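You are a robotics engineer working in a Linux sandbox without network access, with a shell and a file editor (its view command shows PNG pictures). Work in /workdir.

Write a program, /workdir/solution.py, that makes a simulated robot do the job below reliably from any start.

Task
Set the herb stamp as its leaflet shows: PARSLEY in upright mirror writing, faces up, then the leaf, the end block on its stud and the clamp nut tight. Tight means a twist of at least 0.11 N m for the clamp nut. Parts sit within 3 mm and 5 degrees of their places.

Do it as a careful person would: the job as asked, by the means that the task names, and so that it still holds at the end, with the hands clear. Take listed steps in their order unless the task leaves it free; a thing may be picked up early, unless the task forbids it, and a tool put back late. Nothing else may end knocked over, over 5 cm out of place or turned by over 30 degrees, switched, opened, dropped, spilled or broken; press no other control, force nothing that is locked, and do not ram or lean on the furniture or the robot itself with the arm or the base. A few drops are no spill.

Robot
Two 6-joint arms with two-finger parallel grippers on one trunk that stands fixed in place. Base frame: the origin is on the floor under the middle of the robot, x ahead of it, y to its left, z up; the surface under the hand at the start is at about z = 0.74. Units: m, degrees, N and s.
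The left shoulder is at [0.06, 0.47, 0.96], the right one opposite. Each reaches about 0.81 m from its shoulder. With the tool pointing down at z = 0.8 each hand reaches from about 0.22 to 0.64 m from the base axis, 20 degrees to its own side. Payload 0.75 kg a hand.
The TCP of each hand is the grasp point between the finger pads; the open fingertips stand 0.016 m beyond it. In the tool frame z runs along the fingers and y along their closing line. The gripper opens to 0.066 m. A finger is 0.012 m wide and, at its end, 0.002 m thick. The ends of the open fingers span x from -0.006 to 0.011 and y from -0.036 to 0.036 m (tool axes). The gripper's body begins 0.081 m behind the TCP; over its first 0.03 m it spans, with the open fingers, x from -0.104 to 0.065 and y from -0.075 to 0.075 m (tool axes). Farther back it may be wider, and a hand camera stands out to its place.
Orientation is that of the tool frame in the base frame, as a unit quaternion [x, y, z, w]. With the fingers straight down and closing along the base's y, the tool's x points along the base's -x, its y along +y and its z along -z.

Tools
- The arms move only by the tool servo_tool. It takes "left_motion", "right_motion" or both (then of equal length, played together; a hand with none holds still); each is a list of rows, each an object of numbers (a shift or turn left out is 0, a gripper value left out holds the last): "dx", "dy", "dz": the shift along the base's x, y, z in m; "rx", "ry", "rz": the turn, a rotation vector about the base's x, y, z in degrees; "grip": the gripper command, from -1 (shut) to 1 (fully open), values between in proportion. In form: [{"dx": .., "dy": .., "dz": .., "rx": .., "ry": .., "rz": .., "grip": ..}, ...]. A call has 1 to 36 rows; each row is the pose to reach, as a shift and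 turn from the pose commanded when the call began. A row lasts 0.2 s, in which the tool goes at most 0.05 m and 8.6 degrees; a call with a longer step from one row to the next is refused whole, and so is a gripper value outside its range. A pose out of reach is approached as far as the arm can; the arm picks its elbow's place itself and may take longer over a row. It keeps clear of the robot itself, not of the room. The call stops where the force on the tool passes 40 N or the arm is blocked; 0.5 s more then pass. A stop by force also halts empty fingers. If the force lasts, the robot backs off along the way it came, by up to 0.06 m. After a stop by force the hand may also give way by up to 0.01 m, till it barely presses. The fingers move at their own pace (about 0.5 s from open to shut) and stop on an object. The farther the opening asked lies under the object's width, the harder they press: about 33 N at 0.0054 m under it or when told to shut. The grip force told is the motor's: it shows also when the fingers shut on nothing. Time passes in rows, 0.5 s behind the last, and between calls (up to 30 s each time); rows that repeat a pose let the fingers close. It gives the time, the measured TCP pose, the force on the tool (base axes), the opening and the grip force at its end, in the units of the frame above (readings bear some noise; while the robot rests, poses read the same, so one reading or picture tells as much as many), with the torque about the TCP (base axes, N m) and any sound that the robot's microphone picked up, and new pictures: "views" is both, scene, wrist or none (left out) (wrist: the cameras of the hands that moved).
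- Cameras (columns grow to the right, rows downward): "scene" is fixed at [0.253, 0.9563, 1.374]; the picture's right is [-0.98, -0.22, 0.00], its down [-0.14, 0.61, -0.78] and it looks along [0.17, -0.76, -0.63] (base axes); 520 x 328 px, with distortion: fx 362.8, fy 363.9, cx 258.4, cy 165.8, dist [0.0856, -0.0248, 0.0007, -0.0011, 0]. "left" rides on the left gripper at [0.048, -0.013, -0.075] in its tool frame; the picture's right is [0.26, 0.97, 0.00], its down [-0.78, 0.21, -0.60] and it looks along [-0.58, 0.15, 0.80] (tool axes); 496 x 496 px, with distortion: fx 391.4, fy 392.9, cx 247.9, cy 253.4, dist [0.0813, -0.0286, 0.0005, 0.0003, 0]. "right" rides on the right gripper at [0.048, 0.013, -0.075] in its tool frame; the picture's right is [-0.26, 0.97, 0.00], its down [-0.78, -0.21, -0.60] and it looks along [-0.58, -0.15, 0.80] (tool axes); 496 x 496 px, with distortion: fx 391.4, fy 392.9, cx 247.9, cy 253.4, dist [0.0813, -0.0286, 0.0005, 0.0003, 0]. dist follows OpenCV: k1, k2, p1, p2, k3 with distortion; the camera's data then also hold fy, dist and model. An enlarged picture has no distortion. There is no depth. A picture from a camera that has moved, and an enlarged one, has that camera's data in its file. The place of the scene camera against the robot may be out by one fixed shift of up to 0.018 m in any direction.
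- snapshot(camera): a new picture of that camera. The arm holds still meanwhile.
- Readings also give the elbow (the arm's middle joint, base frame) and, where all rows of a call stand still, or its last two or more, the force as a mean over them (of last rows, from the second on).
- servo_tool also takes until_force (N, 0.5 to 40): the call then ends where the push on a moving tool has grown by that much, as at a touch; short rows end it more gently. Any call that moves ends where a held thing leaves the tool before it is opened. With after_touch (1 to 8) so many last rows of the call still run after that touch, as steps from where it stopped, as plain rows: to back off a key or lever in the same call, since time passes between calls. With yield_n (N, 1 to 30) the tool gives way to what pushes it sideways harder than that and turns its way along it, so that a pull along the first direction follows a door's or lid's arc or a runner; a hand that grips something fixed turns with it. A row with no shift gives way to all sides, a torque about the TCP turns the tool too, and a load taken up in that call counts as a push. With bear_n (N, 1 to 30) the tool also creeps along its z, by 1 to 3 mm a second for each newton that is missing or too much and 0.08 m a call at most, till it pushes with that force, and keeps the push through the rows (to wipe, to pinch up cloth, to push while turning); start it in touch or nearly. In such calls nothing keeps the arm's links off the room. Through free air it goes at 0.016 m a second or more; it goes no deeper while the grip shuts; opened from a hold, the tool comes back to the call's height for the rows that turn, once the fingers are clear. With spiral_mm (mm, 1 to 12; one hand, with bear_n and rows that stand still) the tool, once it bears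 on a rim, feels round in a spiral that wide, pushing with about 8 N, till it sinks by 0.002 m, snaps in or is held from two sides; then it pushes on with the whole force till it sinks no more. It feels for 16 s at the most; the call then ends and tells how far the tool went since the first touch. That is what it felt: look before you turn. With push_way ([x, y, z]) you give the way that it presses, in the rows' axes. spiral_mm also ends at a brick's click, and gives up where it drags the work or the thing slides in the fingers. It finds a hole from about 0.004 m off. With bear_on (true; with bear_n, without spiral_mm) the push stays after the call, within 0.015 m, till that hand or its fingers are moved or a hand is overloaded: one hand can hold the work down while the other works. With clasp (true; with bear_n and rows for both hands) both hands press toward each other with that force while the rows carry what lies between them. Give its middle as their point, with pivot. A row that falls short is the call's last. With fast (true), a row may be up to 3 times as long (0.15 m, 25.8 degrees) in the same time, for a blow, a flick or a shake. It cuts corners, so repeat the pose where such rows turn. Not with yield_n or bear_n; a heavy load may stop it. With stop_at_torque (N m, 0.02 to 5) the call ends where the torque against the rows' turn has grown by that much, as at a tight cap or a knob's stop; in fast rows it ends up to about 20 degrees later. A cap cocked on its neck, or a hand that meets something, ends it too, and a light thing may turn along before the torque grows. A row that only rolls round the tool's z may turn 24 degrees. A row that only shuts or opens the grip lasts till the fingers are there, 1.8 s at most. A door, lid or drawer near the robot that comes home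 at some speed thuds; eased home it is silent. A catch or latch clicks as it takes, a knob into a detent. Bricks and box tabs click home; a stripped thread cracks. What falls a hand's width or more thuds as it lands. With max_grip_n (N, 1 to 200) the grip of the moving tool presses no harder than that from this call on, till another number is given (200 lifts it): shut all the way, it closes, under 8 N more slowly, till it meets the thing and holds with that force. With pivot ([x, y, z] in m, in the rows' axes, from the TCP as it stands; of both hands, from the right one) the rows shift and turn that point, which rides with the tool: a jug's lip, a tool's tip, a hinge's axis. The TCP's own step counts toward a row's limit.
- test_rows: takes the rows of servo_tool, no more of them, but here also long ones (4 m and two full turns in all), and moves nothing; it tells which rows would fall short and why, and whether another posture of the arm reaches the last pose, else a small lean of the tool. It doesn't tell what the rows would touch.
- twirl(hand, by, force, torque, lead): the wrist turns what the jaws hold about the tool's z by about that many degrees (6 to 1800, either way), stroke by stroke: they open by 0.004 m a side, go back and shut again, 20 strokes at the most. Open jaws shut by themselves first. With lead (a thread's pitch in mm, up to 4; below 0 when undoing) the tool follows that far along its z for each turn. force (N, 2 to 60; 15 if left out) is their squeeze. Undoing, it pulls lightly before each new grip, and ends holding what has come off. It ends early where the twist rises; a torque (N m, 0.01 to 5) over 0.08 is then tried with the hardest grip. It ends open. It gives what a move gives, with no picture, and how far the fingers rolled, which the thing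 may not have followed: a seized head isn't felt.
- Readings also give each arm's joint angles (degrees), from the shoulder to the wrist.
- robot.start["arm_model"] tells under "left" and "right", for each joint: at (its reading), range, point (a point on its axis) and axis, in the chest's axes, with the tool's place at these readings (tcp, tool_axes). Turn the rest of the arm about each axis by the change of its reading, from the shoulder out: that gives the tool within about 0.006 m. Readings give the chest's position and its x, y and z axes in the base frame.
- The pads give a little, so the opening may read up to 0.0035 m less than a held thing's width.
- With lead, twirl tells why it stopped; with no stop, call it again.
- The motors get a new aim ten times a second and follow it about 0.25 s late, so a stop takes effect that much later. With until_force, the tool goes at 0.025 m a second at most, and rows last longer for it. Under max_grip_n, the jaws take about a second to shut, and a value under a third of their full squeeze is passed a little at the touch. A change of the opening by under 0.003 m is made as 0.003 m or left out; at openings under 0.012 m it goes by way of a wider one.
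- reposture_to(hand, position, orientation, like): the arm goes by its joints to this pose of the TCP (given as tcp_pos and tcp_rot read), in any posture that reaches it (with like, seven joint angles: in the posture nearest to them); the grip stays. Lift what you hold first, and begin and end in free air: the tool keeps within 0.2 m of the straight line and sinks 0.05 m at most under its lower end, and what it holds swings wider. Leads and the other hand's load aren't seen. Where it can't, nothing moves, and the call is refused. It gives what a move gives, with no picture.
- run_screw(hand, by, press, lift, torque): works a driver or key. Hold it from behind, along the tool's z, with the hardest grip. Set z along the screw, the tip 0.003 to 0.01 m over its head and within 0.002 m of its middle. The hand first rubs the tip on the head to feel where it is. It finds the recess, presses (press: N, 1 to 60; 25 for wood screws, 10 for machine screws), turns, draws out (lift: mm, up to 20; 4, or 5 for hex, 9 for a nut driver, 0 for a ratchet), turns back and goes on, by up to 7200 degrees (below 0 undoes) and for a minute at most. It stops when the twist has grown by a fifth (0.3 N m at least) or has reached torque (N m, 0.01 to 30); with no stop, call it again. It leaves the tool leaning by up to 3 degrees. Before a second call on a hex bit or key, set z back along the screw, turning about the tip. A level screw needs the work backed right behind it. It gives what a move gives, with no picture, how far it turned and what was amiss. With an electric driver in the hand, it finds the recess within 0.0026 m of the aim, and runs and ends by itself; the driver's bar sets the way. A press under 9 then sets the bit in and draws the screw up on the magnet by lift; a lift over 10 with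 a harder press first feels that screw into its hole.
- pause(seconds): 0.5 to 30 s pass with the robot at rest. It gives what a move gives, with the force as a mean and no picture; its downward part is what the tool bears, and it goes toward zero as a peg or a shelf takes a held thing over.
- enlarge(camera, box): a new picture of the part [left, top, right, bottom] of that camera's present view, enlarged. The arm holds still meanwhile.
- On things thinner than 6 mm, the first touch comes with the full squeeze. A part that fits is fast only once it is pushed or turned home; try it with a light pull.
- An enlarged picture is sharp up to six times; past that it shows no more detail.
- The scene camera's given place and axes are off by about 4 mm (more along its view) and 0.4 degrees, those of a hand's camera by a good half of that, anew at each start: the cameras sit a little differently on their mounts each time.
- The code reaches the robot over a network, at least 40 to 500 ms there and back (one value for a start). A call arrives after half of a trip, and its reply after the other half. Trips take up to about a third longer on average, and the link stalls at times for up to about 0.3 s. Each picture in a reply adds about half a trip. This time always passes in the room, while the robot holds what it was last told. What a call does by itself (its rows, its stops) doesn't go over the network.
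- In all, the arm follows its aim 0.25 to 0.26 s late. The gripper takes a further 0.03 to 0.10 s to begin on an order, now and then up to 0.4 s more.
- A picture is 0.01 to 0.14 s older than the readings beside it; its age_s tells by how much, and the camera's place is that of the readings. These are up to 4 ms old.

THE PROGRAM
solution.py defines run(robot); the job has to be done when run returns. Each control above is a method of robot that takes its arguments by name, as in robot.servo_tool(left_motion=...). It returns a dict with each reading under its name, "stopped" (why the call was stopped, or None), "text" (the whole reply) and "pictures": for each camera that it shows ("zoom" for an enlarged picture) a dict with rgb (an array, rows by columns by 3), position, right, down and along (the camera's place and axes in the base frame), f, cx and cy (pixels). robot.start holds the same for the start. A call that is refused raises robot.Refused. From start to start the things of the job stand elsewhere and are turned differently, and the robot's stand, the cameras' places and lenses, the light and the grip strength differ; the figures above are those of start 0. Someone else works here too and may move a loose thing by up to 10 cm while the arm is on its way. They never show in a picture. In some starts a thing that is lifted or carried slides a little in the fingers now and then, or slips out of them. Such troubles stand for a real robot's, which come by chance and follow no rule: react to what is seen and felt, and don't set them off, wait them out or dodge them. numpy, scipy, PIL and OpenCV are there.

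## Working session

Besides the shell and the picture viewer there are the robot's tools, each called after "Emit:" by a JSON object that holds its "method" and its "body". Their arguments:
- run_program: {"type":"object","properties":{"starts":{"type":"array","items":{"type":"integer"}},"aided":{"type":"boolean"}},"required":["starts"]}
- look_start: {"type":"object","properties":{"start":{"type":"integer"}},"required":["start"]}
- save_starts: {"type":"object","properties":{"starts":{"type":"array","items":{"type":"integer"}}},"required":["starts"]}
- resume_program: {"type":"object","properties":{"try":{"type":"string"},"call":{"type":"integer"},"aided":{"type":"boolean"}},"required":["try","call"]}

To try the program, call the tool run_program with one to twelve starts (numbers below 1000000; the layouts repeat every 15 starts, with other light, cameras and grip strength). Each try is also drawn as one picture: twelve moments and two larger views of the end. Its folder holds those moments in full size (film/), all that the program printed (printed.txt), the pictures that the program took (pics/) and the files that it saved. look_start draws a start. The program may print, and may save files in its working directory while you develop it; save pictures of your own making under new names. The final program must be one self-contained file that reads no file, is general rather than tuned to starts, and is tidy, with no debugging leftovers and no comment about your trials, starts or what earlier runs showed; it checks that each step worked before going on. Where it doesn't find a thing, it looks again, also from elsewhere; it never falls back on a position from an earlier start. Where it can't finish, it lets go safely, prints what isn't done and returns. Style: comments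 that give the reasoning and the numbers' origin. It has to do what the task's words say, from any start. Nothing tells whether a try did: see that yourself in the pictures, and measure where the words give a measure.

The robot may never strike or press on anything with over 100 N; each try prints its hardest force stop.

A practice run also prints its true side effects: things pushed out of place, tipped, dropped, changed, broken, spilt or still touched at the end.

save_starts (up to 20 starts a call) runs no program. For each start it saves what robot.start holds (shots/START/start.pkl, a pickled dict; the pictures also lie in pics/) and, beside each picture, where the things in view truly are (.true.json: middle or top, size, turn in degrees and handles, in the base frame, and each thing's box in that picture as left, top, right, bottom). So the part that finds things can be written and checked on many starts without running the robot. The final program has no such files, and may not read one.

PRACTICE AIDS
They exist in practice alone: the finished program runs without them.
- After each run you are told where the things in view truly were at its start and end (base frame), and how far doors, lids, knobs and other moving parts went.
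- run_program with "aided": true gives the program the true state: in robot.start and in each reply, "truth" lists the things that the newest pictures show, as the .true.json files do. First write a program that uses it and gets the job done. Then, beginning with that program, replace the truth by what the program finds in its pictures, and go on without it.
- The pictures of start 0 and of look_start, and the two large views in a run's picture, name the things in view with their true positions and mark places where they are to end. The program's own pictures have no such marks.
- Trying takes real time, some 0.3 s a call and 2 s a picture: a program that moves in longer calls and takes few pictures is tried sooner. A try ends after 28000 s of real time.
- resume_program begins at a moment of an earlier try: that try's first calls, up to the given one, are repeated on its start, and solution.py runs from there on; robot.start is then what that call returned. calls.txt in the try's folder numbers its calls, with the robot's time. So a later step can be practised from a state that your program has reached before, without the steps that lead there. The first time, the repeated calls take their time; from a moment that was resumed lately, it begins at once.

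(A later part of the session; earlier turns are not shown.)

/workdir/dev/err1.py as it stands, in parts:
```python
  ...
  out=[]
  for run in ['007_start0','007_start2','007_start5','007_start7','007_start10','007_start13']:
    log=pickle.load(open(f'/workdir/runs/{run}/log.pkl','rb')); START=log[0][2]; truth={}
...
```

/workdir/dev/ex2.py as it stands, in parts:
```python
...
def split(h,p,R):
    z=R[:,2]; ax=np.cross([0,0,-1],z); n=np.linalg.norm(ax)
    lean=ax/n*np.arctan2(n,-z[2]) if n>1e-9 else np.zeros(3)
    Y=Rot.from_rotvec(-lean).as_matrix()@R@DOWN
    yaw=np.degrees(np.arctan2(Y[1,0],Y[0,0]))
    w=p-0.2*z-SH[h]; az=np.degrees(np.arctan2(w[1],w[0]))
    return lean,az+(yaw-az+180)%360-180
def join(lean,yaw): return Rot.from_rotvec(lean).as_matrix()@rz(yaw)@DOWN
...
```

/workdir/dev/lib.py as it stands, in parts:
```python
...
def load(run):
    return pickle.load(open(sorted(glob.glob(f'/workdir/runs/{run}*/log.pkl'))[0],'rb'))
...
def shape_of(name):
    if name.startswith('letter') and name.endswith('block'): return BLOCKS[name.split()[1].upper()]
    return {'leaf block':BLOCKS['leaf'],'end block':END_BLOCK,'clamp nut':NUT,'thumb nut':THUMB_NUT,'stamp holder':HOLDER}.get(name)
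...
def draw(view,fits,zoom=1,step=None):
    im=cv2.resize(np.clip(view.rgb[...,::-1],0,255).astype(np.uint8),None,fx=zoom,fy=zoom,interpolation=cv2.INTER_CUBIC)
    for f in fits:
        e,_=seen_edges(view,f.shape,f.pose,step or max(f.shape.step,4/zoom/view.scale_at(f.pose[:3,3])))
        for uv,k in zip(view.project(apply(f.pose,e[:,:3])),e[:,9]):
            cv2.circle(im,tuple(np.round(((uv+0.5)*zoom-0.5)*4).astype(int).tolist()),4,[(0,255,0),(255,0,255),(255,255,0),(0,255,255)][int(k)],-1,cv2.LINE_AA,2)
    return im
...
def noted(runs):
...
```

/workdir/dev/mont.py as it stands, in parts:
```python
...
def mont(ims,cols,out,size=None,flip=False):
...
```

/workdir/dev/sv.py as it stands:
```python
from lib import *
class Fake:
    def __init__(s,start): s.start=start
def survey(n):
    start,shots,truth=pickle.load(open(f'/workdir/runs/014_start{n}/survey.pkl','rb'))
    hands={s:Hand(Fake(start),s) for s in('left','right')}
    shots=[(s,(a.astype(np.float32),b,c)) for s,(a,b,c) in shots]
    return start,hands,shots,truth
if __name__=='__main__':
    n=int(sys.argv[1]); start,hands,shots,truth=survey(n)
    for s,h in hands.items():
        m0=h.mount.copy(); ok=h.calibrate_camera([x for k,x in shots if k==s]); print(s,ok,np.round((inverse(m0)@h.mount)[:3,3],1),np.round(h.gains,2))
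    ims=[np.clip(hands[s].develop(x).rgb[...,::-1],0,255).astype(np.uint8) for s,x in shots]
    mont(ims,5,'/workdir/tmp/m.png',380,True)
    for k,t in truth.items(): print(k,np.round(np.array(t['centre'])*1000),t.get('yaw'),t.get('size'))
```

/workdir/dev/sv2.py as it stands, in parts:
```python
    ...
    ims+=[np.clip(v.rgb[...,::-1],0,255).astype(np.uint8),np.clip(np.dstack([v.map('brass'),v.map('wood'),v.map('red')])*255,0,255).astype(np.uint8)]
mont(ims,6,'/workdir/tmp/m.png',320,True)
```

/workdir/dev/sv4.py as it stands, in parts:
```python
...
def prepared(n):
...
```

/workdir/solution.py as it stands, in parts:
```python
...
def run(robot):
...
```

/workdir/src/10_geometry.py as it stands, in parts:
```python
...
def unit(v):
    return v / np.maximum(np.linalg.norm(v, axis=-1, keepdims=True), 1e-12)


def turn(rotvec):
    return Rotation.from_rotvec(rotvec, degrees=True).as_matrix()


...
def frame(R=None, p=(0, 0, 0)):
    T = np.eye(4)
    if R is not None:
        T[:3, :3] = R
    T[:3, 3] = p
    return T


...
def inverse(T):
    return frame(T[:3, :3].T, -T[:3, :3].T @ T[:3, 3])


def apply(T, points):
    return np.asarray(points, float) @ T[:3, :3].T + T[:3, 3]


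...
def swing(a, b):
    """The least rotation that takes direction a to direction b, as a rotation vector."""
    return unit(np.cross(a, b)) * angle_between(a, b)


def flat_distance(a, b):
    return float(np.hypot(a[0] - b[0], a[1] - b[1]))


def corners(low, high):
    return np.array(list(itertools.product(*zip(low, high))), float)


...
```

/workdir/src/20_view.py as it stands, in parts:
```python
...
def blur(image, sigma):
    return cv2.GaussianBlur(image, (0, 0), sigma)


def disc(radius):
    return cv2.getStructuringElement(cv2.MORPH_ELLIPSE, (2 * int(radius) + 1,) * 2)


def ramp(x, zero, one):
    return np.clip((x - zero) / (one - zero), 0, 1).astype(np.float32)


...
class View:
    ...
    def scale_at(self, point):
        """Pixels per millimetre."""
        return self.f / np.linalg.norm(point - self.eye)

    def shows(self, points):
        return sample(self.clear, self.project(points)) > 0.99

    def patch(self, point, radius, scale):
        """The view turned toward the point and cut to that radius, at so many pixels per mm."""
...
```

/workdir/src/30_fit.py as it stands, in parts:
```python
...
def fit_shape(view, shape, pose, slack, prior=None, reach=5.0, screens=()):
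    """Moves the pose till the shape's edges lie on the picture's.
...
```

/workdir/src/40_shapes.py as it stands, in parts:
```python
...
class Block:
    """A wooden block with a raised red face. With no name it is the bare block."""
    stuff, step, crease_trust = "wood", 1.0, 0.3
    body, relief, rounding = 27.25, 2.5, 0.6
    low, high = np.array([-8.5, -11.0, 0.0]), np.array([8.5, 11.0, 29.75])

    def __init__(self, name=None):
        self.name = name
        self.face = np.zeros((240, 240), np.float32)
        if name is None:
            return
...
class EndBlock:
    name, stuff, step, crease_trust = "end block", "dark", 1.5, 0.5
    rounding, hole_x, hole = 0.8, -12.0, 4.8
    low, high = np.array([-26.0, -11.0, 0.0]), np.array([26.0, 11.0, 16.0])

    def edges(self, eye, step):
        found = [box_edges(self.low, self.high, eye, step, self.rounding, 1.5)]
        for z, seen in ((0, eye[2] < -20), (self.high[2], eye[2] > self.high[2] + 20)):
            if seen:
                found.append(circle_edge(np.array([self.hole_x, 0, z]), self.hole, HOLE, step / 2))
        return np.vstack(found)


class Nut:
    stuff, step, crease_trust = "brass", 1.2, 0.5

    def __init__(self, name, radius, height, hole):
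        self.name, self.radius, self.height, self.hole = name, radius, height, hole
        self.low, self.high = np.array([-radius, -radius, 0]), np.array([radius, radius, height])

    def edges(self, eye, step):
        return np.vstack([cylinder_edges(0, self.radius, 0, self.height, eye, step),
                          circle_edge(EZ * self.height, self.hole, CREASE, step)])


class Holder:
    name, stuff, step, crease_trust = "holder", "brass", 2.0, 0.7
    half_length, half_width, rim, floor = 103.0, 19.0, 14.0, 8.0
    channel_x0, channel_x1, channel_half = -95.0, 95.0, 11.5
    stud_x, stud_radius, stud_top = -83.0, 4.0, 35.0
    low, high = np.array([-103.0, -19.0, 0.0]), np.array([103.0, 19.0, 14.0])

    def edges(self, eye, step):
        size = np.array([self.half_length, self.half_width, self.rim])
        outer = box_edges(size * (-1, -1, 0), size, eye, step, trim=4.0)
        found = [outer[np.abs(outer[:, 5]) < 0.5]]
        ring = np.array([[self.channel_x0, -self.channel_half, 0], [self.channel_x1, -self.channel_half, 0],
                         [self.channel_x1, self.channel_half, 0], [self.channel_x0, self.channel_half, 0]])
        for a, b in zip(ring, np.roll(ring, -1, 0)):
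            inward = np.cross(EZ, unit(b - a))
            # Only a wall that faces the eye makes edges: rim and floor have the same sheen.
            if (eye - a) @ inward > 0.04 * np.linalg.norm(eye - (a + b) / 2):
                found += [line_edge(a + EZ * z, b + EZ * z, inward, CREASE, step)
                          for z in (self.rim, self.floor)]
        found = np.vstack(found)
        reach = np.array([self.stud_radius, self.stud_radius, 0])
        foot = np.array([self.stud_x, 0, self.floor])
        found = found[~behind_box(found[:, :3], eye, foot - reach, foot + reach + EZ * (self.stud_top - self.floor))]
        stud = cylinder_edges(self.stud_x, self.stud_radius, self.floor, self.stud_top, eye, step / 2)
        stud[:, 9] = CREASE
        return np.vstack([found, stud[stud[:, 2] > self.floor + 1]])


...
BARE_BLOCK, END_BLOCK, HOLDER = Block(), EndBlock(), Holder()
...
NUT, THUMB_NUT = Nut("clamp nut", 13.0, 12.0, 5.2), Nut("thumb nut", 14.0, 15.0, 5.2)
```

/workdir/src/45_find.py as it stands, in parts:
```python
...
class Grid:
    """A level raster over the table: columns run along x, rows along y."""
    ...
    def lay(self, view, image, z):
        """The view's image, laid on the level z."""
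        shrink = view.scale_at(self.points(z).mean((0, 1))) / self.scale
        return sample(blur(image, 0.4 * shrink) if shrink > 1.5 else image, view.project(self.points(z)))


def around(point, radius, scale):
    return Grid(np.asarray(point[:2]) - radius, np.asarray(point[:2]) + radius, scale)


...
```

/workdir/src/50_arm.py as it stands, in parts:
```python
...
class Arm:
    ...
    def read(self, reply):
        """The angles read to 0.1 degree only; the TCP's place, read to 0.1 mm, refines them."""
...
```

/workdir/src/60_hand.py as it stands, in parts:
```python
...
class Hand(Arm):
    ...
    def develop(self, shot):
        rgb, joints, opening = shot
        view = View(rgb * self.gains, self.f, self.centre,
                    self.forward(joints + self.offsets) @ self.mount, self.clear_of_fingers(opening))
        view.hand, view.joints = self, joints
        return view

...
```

```bash
cd /workdir && cat >> src/45_find.py <<'EOF'


def edge_field(view, grid, z):
    """The edges on the level z, as cosine and sine of twice their direction, at most 1 strong."""
    colour = np.log(blur(grid.lay(view, view.rgb, z), 0.8) + 20) @ CHANNELS
    dx, dy = (cv2.Sobel(colour, -1, *d) / 4 for d in ((1, 0), (0, 1)))
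    field = np.dstack([(dx * dx - dy * dy).sum(2), (2 * dx * dy).sum(2)])
    return field / ((dx * dx + dy * dy).sum(2, keepdims=True) + 0.07 ** 2)


def shown_on(view, grid, z):
    """Where the view shows the level z, and steeply enough to be of use."""
    way = unit(view.eye - grid.points(z))
    return cv2.erode(grid.lay(view, view.clear, z), disc(2)) * ramp(way[..., 2], 0.45, 0.6)


def search(views, grid, shape, rest, yaws, count=1):
    """The poses (rest, turned and shifted) where the views best show the shape's top face.

    Laid on the height of that face, the views agree on it; pictures on the leaflet smear."""
    edges = shape.edges(apply(inverse(rest), 1e4 * EZ), 0.5)
    points, outward = apply(rest, edges[:, :3]), edges[:, 6:9] @ rest[:3, :3].T
    z = np.median(points[:, 2])
    level = np.abs(points[:, 2] - z) < 1
    points, outward = points[level] * (1, 1, 0), outward[level]
    total, weight = 0, 0
    for view in views:
        shown = shown_on(view, grid, z)[..., None]
        if shown.any():
            total += shown * np.dstack([edge_field(view, grid, z), grid.lay(view, view.map(shape.stuff), z)])
            weight += shown
    if not np.any(weight):
        return []
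    maps = cv2.split((total / np.maximum(weight, 1e-3)).astype(np.float32))
    half = int((np.abs(points).sum(1).max() + 6) * grid.scale)
    scores = []
    for yaw in yaws:
        cells = np.round((points @ turn(EZ * yaw).T)[:, :2] * grid.scale).astype(np.int32) + half
        angle = 2 * (np.arctan2(outward[:, 1], outward[:, 0]) + np.radians(yaw))
        cosine, sine, inside = np.zeros((3, 2 * half + 1, 2 * half + 1), np.float32)
        np.add.at(cosine, (cells[:, 1], cells[:, 0]), np.cos(angle) / len(cells))
        np.add.at(sine, (cells[:, 1], cells[:, 0]), np.sin(angle) / len(cells))
        cv2.fillConvexPoly(inside, cv2.convexHull(cells), 1.0)
        ring = cv2.dilate(inside, disc(5 * grid.scale)) - inside
        cosine, sine, stuff = (cv2.filter2D(image, -1, kernel) for image, kernel in zip(
            maps, (cosine, sine, inside / inside.sum() - ring / ring.sum())))
        scores.append(cosine + sine + 0.4 * np.tanh(2 * stuff))
    best, turns, found = np.max(scores, 0), np.argmax(scores, 0), []
    for _ in range(count):
        cell = np.unravel_index(best.argmax(), best.shape)
        found.append((float(best[cell]), frame(turn(EZ * yaws[turns[cell]]), (*grid.xy[cell], 0)) @ rest))
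        best[np.linalg.norm(grid.xy - grid.xy[cell], axis=2) < 20] = -9
    return found


def resting(shape, up, level=TABLE):
    """The shape's pose over the origin when its direction up points upward."""
    R = turn(swing(up, EZ) if up[2] > -0.5 else 180 * EX)
    box = corners(shape.low, shape.high) @ R.T
    return frame(R, (*-box.mean(0)[:2], level - box[:, 2].min()))
EOF
cat > dev/sv5.py <<'EOF'
from sv4 import *
import os
def cached(n):
    f=f'/workdir/tmp/prep{n}.pkl'
    if not os.path.exists(f):
        start,hands,shots,truth,C,mid=prepared(n)
        pickle.dump(({s:(h.mount,h.gains,h.offsets) for s,h in hands.items()},{m.name:p for m,p in mid.items()}),open(f,'wb'))
    start,hands,shots,truth=survey(n); a,mid=pickle.load(open(f,'rb'))
    for s,h in hands.items(): h.mount,h.gains,h.offsets=a[s]
    return hands,[hands[s].develop(x) for s,x in shots],truth,mid
if __name__=='__main__':
  for n in map(int,sys.argv[1:]):
    hands,V,truth,mid=cached(n); t0=time.time()
    G=Grid((230,-500),(830,680),1.0); G2=Grid((200,-500),(830,680),0.5)
    def show(name,found):
        t=np.array(truth[name]['centre'])*1000 if name in truth else np.zeros(3)
        return ' '.join('%.2f%s'%(s,'*' if flat_distance(p[:3,3],t)<28 else '') for s,p in found)
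    lying=[k for k,t in truth.items() if isinstance(shape_of(k),Block) and t['centre'][2]<0.753]
    print(n,'holder',show('stamp holder',search(V,G2,HOLDER,resting(HOLDER,EZ),np.arange(0,180,3),2)),
      '| end',show('end block',search(V,G,END_BLOCK,resting(END_BLOCK,EZ),np.arange(0,180,7.5),3)),
      '| nut',show('clamp nut',search(V,G,NUT,resting(NUT,EZ),[0],5)),
      '| lie',show((lying+[''])[0],search(V,G,BARE_BLOCK,resting(BARE_BLOCK,EX),np.arange(0,180,10),4)),'t %.1f'%(time.time()-t0))
EOF
cd dev && time python sv5.py 105 106 107 108 109 110 111 112 113 114 115 116
```

```text
105 holder 0.90* 0.76* | end 0.80 0.76 0.76* | nut 1.15 1.11 0.80 0.77 0.73 | lie 0.97 0.96 0.95 0.95 t 23.2
106 holder 1.27* 1.01* | end 0.80 0.75 0.65* | nut 0.98 0.87 0.68* 0.42 0.41 | lie 0.80 0.67 0.67 0.67 t 21.2
107 holder 1.02* 0.79* | end 0.98 0.88 0.78 | nut 1.24 1.21 1.12* 0.63 0.59 | lie 0.99 0.90 0.84 0.81 t 18.3
108 holder 0.99* 0.81* | end 0.76 0.73 0.70 | nut 1.01* 0.57 0.49 0.48 0.45 | lie 0.87 0.77 0.76 0.76 t 20.7
109 holder 0.94* 0.77* | end 0.86 0.80 0.73 | nut 0.91* 0.76 0.54 0.42 0.40 | lie 0.82 0.77 0.74 0.74 t 18.6
110 holder 0.90* 0.87* | end 0.71 0.69 0.65 | nut 0.91 0.56 0.53* 0.50 0.49 | lie 0.89 0.84 0.77 0.74 t 25.1
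111 holder 1.17* 0.90* | end 1.04* 0.79 0.75 | nut 1.17* 0.64 0.63 0.52 0.41 | lie 0.81 0.78 0.78 0.77 t 23.2
112 holder 1.14* 0.94* | end 0.89 0.83 0.79* | nut 1.06* 0.60 0.46 0.44 0.41 | lie 0.96 0.81 0.79 0.78 t 18.6
113 holder 1.19* 0.97* | end 0.73 0.72 0.71 | nut 1.13 1.10 1.01 0.84* 0.63 | lie 0.96 0.89 0.86 0.81 t 19.9
114 holder 1.04* 0.82* | end 0.75 0.73 0.69 | nut 0.97* 0.87 0.77 0.60 0.53 | lie 0.82 0.80 0.78 0.70 t 24.9
115 holder 1.25* 1.01* | end 0.77 0.74 0.67 | nut 0.94* 0.88 0.86 0.52 0.52 | lie 0.88 0.70 0.69 0.69 t 25.0
116 holder 1.13* 0.94* | end 0.76 0.70 0.70 | nut 0.68 0.66 0.58* 0.42 0.42 | lie 0.91 0.84 0.79 0.72 t 22.6
real	4m53.200s
user	5m13.396s
sys	0m6.981s
```

```bash
cd /workdir && cat > dev/sv6.py <<'EOF'
from sv5 import *
ims=[]
for n in map(int,sys.argv[1:]):
    hands,V,truth,mid=cached(n); G=Grid((230,-500),(830,680),0.8); z=TABLE+16
    tot=0;w=0;rgb=0
    for v in V:
        s=shown_on(v,G,z)[...,None]; tot=tot+s*edge_field(v,G,z); w=w+s; rgb=rgb+s*G.lay(v,v.rgb,z)
    w=np.maximum(w,1e-3)
    a=np.clip(rgb/w,0,255).astype(np.uint8)[...,::-1].copy(); b=np.dstack([np.clip(np.linalg.norm(tot/w,axis=2)*255,0,255).astype(np.uint8)]*3).copy()
    for s,p in search(V,G,END_BLOCK,resting(END_BLOCK,EZ),np.arange(0,180,7.5),3): cv2.circle(b,tuple(G.cells(p[:3,3]).astype(int).tolist()),25,(0,0,255),1)
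    cv2.circle(b,tuple(G.cells(np.array(truth['end block']['centre'])*1000).astype(int).tolist()),28,(0,255,0),1)
    ims+=[np.rot90(a)[:,::-1].copy(),np.rot90(b)[:,::-1].copy()]
mont(ims,2,'/workdir/tmp/m.png')
EOF
cd dev && time python sv6.py 107 110 113
```

```text
real	0m27.135s
user	0m26.764s
sys	0m1.507s
```

View /workdir/tmp/m.png

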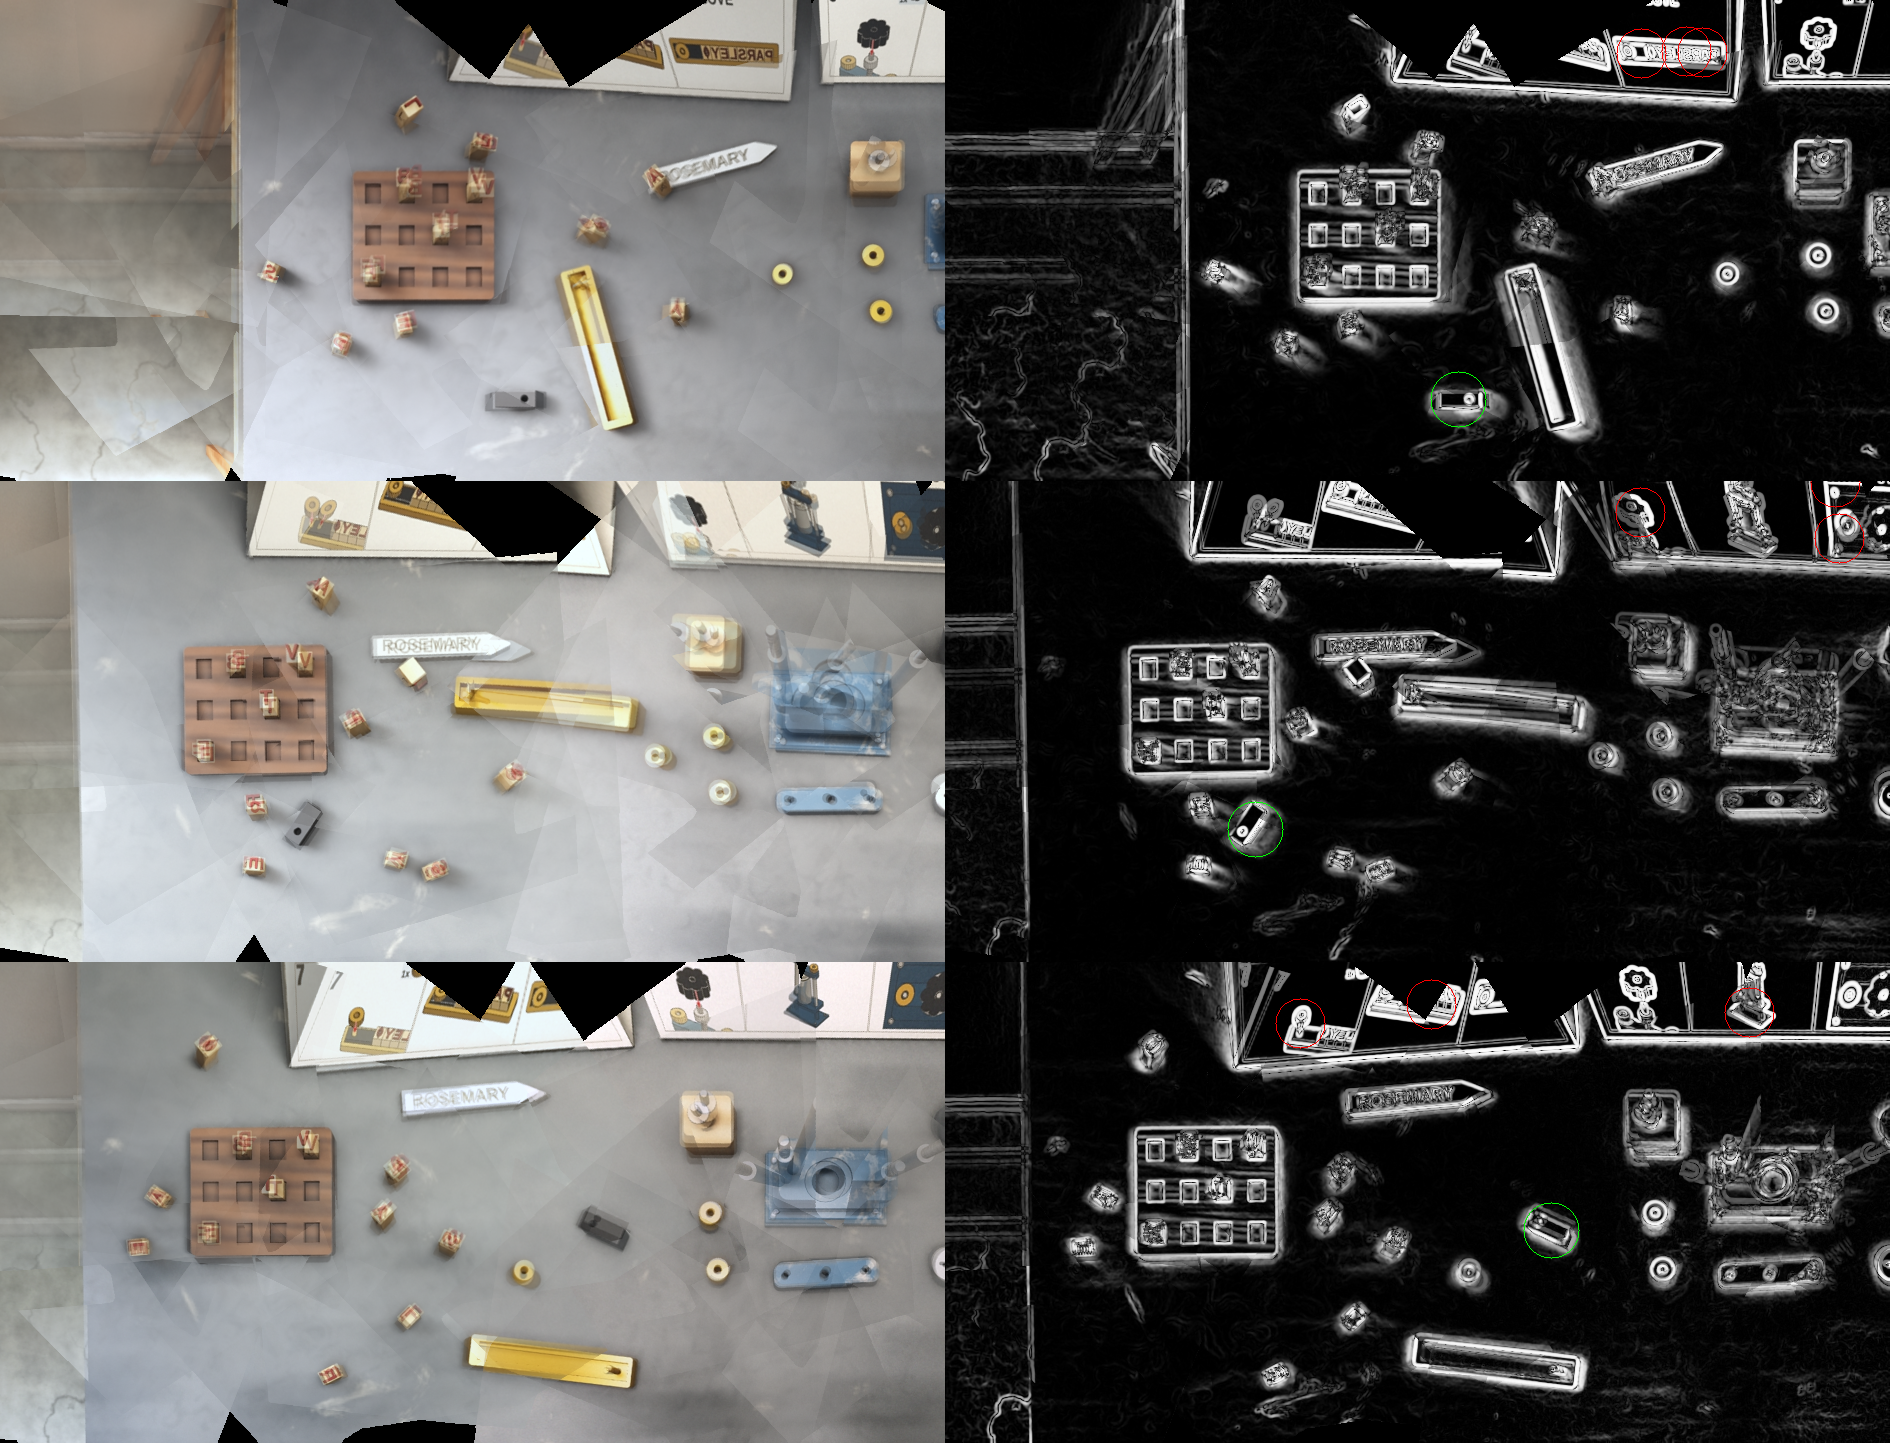

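```bash
cd /workdir && python - <<'EOF'
s=open('src/45_find.py').read()
i=s.index('def search('); j=s.index('def resting(')
s=s[:i]+'''def search(view, shape, rest, near, radius, count):
    """The poses (rest, turned and shifted) near a point where the view best shows the top face."""
    edges = shape.edges(apply(inverse(rest), 1e4 * EZ), 0.5)
    points, outward = apply(rest, edges[:, :3]), edges[:, 6:9] @ rest[:3, :3].T
    z = np.median(points[:, 2])
    level = np.abs(points[:, 2] - z) < 1
    points, outward = points[level] * (1, 1, 0), outward[level]
    reach = np.linalg.norm(points, axis=1).max()
    rough = around(near, radius + reach + 8, 0.2)
    shown = rough.xy[shown_on(view, rough, z) > 0.3]
    if len(shown) < 20:
        return []
    grid = Grid(shown.min(0) - 15, shown.max(0) + 15, 1.0 if reach < 50 else 0.5)
    maps = np.dstack([edge_field(view, grid, z), grid.lay(view, view.map(shape.stuff), z)])
    maps = cv2.split(maps * shown_on(view, grid, z)[..., None])
    half, scores = int((reach + 6) * grid.scale), []
    yaws = np.arange(0, shape.symmetry, np.degrees(3.0 / grid.scale / reach))
    for yaw in yaws:
        cells = np.round((points @ turn(EZ * yaw).T)[:, :2] * grid.scale).astype(np.int32) + half
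        angle = 2 * (np.arctan2(outward[:, 1], outward[:, 0]) + np.radians(yaw))
        cosine, sine, inside = np.zeros((3, 2 * half + 1, 2 * half + 1), np.float32)
        np.add.at(cosine, (cells[:, 1], cells[:, 0]), np.cos(angle) / len(cells))
        np.add.at(sine, (cells[:, 1], cells[:, 0]), np.sin(angle) / len(cells))
        cv2.fillConvexPoly(inside, cv2.convexHull(cells), 1.0)
        ring = cv2.dilate(inside, disc(5 * grid.scale)) - inside
        cosine, sine, stuff = (cv2.filter2D(image, -1, kernel, borderType=cv2.BORDER_CONSTANT)
                               for image, kernel in zip(maps, (cosine, sine, inside / inside.sum() - ring / ring.sum())))
        scores.append(cosine + sine + 0.25 * np.tanh(3 * stuff))
    best, turns, found = np.max(scores, 0), np.argmax(scores, 0), []
    best[np.linalg.norm(grid.xy - near[:2], axis=2) > radius] = 0
    while len(found) < count and best.max() > 0.25:
        cell = np.unravel_index(best.argmax(), best.shape)
        found.append(frame(turn(EZ * yaws[turns[cell]]), (*grid.xy[cell], 0)) @ rest)
        best[np.linalg.norm(grid.xy - grid.xy[cell], axis=2) < 0.7 * reach] = 0
    return found


'''+s[j:]
open('src/45_find.py','w').write(s)
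s=open('src/40_shapes.py').read()
s=s.replace('stuff, step, crease_trust = "wood", 1.0, 0.3','stuff, symmetry, step, crease_trust = "wood", 180, 1.0, 0.3')
s=s.replace('name, stuff, step, crease_trust = "end block", "dark", 1.5, 0.5','name, stuff, symmetry, step, crease_trust = "end block", "dark", 360, 1.5, 0.5')
s=s.replace('stuff, step, crease_trust = "brass", 1.2, 0.5','stuff, symmetry, step, crease_trust = "brass", 1, 1.2, 0.5')
s=s.replace('name, stuff, step, crease_trust = "holder", "brass", 2.0, 0.7','name, stuff, symmetry, step, crease_trust = "holder", "brass", 180, 2.0, 0.7')
open('src/40_shapes.py','w').write(s)
EOF
cat > dev/sv7.py <<'EOF'
from sv5 import *
out=[]
for n in map(int,sys.argv[2:]):
    hands,V,truth,mid=cached(n); t0=time.time()
    lying=[k for k,t in truth.items() if isinstance(shape_of(k),Block) and t['centre'][2]<0.753]
    for shape,up,name in [(HOLDER,EZ,'stamp holder'),(END_BLOCK,EZ,'end block'),(NUT,EZ,'clamp nut'),(BARE_BLOCK,EX,(lying+[''])[0]),(BARE_BLOCK,EY,'')]:
        t=np.array(truth[name]['centre'])*1000 if name in truth else np.zeros(3)
        for i,v in enumerate(V):
            for pose in search(v,shape,resting(shape,up),np.array([520,100,0.]),650,4 if shape is not HOLDER else 1):
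                c=apply(pose,(shape.low+shape.high)/2)
                p=v.patch(c,np.linalg.norm(shape.high-shape.low)/2+14,np.clip(1.5*v.scale_at(c),1.5,3) if shape is not HOLDER else v.scale_at(c))
                f=fit_shape(p,shape,pose,(10,10,8,2,2,10),reach=5.0)
                out.append((n,shape.name,up,i,f.pose,f.support,f.seen,f.by_kind,flat_distance(c,t),p))
    print(n,time.time()-t0)
for o in out: o[-1].rgb=o[-1].rgb.astype(np.float16); o[-1].clear=o[-1].clear.astype(np.float16); o[-1].maps={}
pickle.dump(out,open(f'/workdir/tmp/cands{sys.argv[1]}.pkl','wb'))
EOF
cd dev && export OMP_NUM_THREADS=1 OPENBLAS_NUM_THREADS=1 && (python sv7.py a 105 106 107 108 109 110 & python sv7.py b 111 112 113 114 115 116; wait)
cat > sv8.py <<'EOF'
from sv5 import *
out=sum([pickle.load(open(f'/workdir/tmp/cands{k}.pkl','rb')) for k in 'ab'],[])
for o in out: o[-1].rgb=o[-1].rgb.astype(np.float32); o[-1].clear=o[-1].clear.astype(np.float32)
if __name__=='__main__':
  for name in ('holder','end block','clamp nut',None):
    print(name)
    for n in range(105,117):
        c=sorted([o for o in out if o[0]==n and o[1]==name and o[6]>0.6],key=lambda o:-o[5])[:9]
        print(' ',n,' '.join('%.2f%s'%(o[5],'*' if o[8]<40 else '') for o in c))
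EOF
python sv8.py
```

```text
111 87.39468884468079
112 78.56416869163513
113 85.50165057182312
114 95.38817000389099
115 92.78581666946411
116 69.84209322929382
105 79.6137924194336
106 89.41930985450745
107 87.25143837928772
108 88.893874168396
109 83.4237368106842
110 84.99669408798218
holder
  105 0.63* 0.59* 0.50 0.41 0.40 0.37 0.25 0.25 0.24
  106 0.86* 0.84* 0.81* 0.64 0.52 0.42 0.40 0.38 0.35
  107 0.78* 0.50* 0.48 0.41 0.40 0.39 0.37 0.31 0.29
  108 0.83* 0.57* 0.52 0.47* 0.45 0.42* 0.41 0.39 0.34
  109 0.90* 0.74* 0.57* 0.51 0.42 0.41 0.38 0.37 0.26
  110 0.87* 0.80* 0.66* 0.62 0.42 0.36 0.36 0.35 0.34
  111 0.88* 0.55 0.44* 0.43 0.38 0.37 0.37 0.35 0.33
  112 0.91* 0.88* 0.86* 0.64 0.57* 0.49 0.39 0.33 0.32
  113 0.89* 0.88* 0.84* 0.50 0.36 0.35 0.33 0.32 0.32
  114 0.86* 0.85* 0.59 0.41 0.41 0.41 0.40 0.39 0.38
  115 0.96* 0.79* 0.76* 0.70* 0.47 0.41 0.39 0.37 0.36
  116 0.95* 0.88* 0.86* 0.46 0.44 0.32 0.24 0.23 0.21
end block
  105 0.91* 0.90* 0.65 0.58 0.56 0.55 0.55 0.51 0.47
  106 0.94* 0.93* 0.89* 0.50 0.50 0.49 0.48 0.47* 0.46
  107 0.86* 0.72* 0.56 0.53 0.53 0.47* 0.46 0.46 0.45
  108 0.93* 0.91* 0.90* 0.66 0.63 0.59 0.58 0.57 0.57
  109 0.88* 0.87* 0.81* 0.79* 0.47 0.46 0.43 0.42 0.42
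  110 0.84* 0.57 0.56 0.56 0.56 0.54 0.54 0.53 0.47
  111 0.95* 0.88* 0.65 0.59 0.56 0.56 0.56 0.50 0.50*
  112 0.91* 0.91* 0.63 0.58 0.57 0.56 0.55 0.49 0.48
  113 0.94* 0.92* 0.91* 0.52 0.49 0.49 0.46 0.45* 0.45
  114 0.96* 0.91* 0.91* 0.59 0.55 0.49 0.48 0.47 0.44*
  115 0.81* 0.56 0.55 0.51 0.50 0.50 0.49 0.47* 0.46
  116 0.94* 0.83* 0.59 0.58 0.57 0.56 0.54 0.53 0.46
clamp nut
  105 0.93* 0.90* 0.86* 0.86* 0.66 0.66 0.57 0.57 0.51
  106 0.90* 0.88* 0.87* 0.86* 0.82 0.79* 0.79 0.77 0.76
  107 0.97* 0.89* 0.88* 0.88* 0.87 0.82 0.81 0.81 0.80
  108 0.92 0.90* 0.85 0.84 0.82 0.81 0.80 0.73 0.54
  109 0.85* 0.84 0.83* 0.82 0.80* 0.72 0.69 0.68 0.66
  110 0.90* 0.87 0.87* 0.86* 0.83 0.78 0.77 0.74 0.73
  111 0.91* 0.91* 0.88* 0.88 0.86 0.85 0.85* 0.78 0.77
  112 0.92* 0.87* 0.85* 0.79 0.78 0.77 0.50 0.49 0.48
  113 0.91* 0.90* 0.90* 0.88 0.88* 0.87* 0.85 0.80 0.78
  114 0.96* 0.90* 0.87 0.86* 0.85 0.83* 0.80 0.77 0.75
  115 0.94* 0.84 0.79* 0.77* 0.76 0.74 0.73 0.68 0.67
  116 0.87* 0.86* 0.79 0.64 0.64 0.63 0.60 0.58 0.51
None
  105 0.87 0.82 0.81 0.63 0.63 0.62 0.61 0.61 0.60
  106 0.94 0.81 0.80 0.78 0.74 0.72 0.71 0.70 0.69
  107 0.78 0.74 0.72 0.72 0.68 0.67 0.67 0.63 0.61
  108 0.77 0.75 0.74 0.74 0.72 0.72 0.71 0.64 0.64
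  109 0.69 0.68 0.65 0.65 0.60 0.60 0.57 0.55 0.55
  110 0.97 0.90* 0.84 0.82 0.80 0.72 0.71 0.70 0.65
  111 0.81 0.79 0.78 0.78 0.77 0.74 0.71 0.67 0.65
  112 0.88 0.85 0.80 0.77 0.73 0.70 0.60 0.60* 0.58
  113 0.90 0.80 0.79 0.79 0.77 0.75 0.74 0.73 0.72
  114 0.76 0.73 0.73 0.70 0.65 0.64 0.63 0.62 0.62
  115 0.73 0.70 0.66 0.64 0.62 0.62 0.59 0.58 0.58
  116 0.93 0.83 0.79 0.74 0.73 0.72 0.70 0.69 0.64
```

```bash
cd /workdir/dev && cat > sv9.py <<'EOF'
from sv8 import *
ims=[]
def add(c,shape):
    for o in c:
        im=cv2.resize(draw(o[-1],[Fit(shape,o[4])],1,3.0),(118,118)); cv2.putText(im,'%d %.2f%s'%(o[0]%100,o[5],'*' if o[8]<40 else ''),(2,12),0,0.42,(0,0,255),1); cv2.putText(im,'%.0f'%(apply(o[4],(shape.low+shape.high)/2)[2]-TABLE),(2,112),0,0.42,(0,0,255),1); ims.append(im)
add(sorted([o for o in out if o[1] is None and o[6]>0.6],key=lambda o:-o[5])[:40]+[o for o in out if o[1] is None and o[8]<25][:8],BARE_BLOCK)
add(sorted([o for o in out if o[1]=='clamp nut' and o[6]>0.6 and o[5]>0.7],key=lambda o:(o[0],-o[5]))[:96],NUT)
mont(ims,16,'/workdir/tmp/m.png')
EOF
python sv9.py; cat > pr.py <<'EOF'
from sv5 import *
import cProfile
hands,V,truth,mid=cached(110)
def f():
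  for v in V[5:9]:
    for shape,up in [(HOLDER,EZ),(END_BLOCK,EZ),(NUT,EZ),(BARE_BLOCK,EX)]:
        t=time.time(); r=search(v,shape,resting(shape,up),np.array([520,100,0.]),650,4); print(shape.name,'%.2f'%(time.time()-t),end=' ')
cProfile.run('f()','/tmp/p'); import pstats; pstats.Stats('/tmp/p').sort_stats('tottime').print_stats(6)
EOF
python pr.py | cut -c1-160 | grep -v '^$'
```

```text
holder 0.77 end block 2.50 clamp nut 0.18 None 0.99 holder 0.65 end block 2.24 clamp nut 0.16 None 0.74 holder 0.64 end block 2.25 clamp nut 0.15 None 0.67 hold
         47134 function calls in 16.715 seconds
   Ordered by: internal time
   List reduced from 192 to 6 due to restriction <6>
   ncalls  tottime  percall  cumtime  percall filename:lineno(function)
     1596   13.267    0.008   13.267    0.008 {filter2D}
     1727    0.948    0.001    0.948    0.001 {method 'reduce' of 'numpy.ufunc' objects}
       16    0.547    0.034   16.690    1.043 /workdir/src/45_find.py:125(search)
       79    0.535    0.007    0.535    0.007 {method 'argmax' of 'numpy.ndarray' objects}
       64    0.374    0.006    0.374    0.006 /workdir/src/20_view.py:44(project)
```

View /workdir/tmp/m.png

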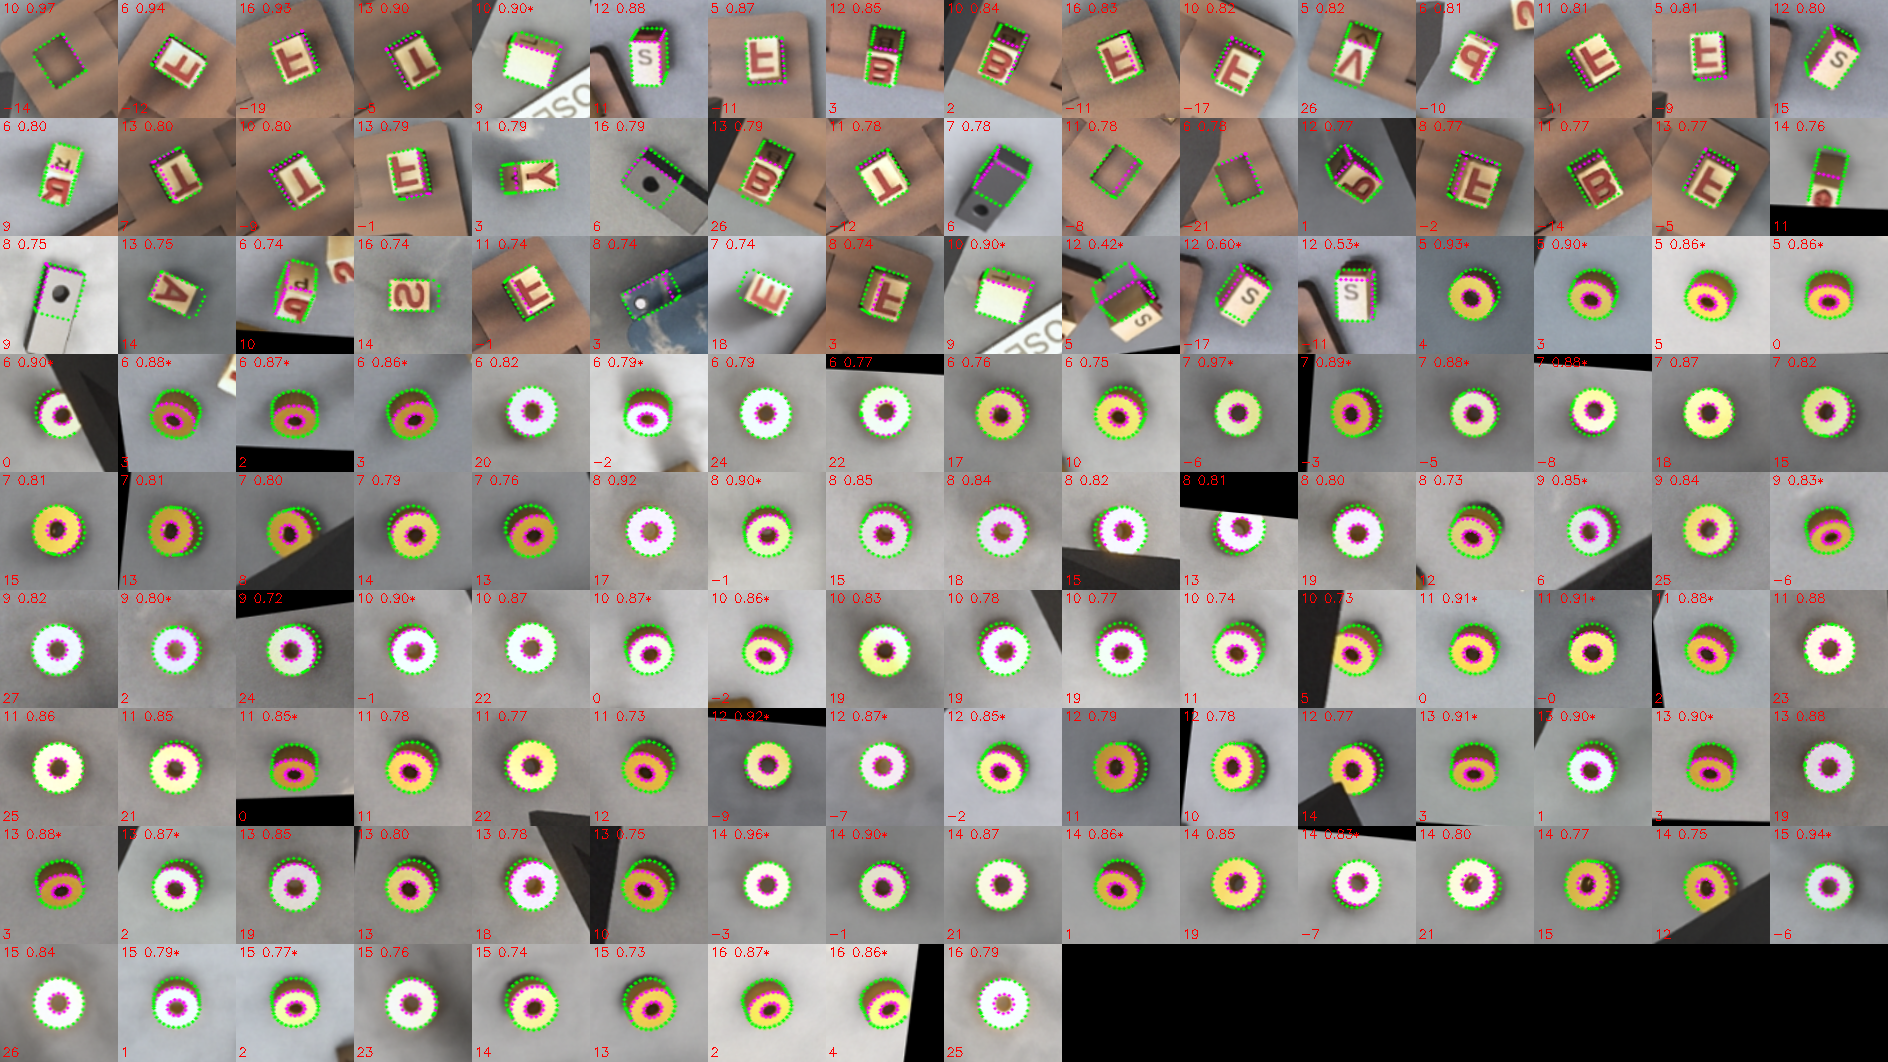

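```bash
cd /workdir/dev && cat > sv10.py <<'EOF'
from sv5 import *
ims=[]
for n,name in((115,'letter l block'),(110,'letter l block'),(112,'letter s block'),(105,'letter p block')):
    hands,V,truth,mid=cached(n); t=truth[name]; print(n,{k:v for k,v in t.items() if k!='box'}); c=np.array(t['centre'])*1000
    for v in sorted([v for v in V if v.shows(c[None])[0]],key=lambda v:-v.scale_at(c))[:3]:
        ims.append(np.clip(v.patch(c,42,3).rgb[::-1,::-1,::-1],0,255).astype(np.uint8))
for run,t,pic,z in noted(['007_start0','007_start5','007_start10','007_start7']):
    if z is not None and ('nut' in t['name'] or 'holder' in t['name']): ims.append(cv2.resize(z['rgb'][::-1,::-1,::-1],(253,253)))
mont(ims,7,'/workdir/tmp/m.png')
EOF
ls ../runs | grep -E '^00[67]|^012' | tr '\n' ' '; python sv10.py
```

```text
006_start14 007_start0 007_start10 007_start13 007_start2 007_start5 007_start7 012_start10 115 {'name': 'letter l block', 'centre': [0.656, 0.188, 0.751], 'size': [0.017, 0.022, 0.03], 'yaw': -85.0, 'tilt': 90, 'foot_top_z': [0.74, 0.762]}
110 {'name': 'letter l block', 'centre': [0.581, 0.153, 0.748], 'size': [0.017, 0.022, 0.03], 'yaw': 35.0, 'tilt': 90, 'foot_top_z': [0.74, 0.757]}
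112 {'name': 'letter s block', 'centre': [0.471, 0.164, 0.751], 'size': [0.017, 0.022, 0.03], 'yaw': 70.0, 'tilt': 90, 'foot_top_z': [0.74, 0.762]}
105 {'name': 'letter p block', 'centre': [0.635, 0.215, 0.762], 'size': [0.017, 0.022, 0.03], 'yaw': -150.0, 'tilt': 0, 'foot_top_z': [0.747, 0.776]}
```

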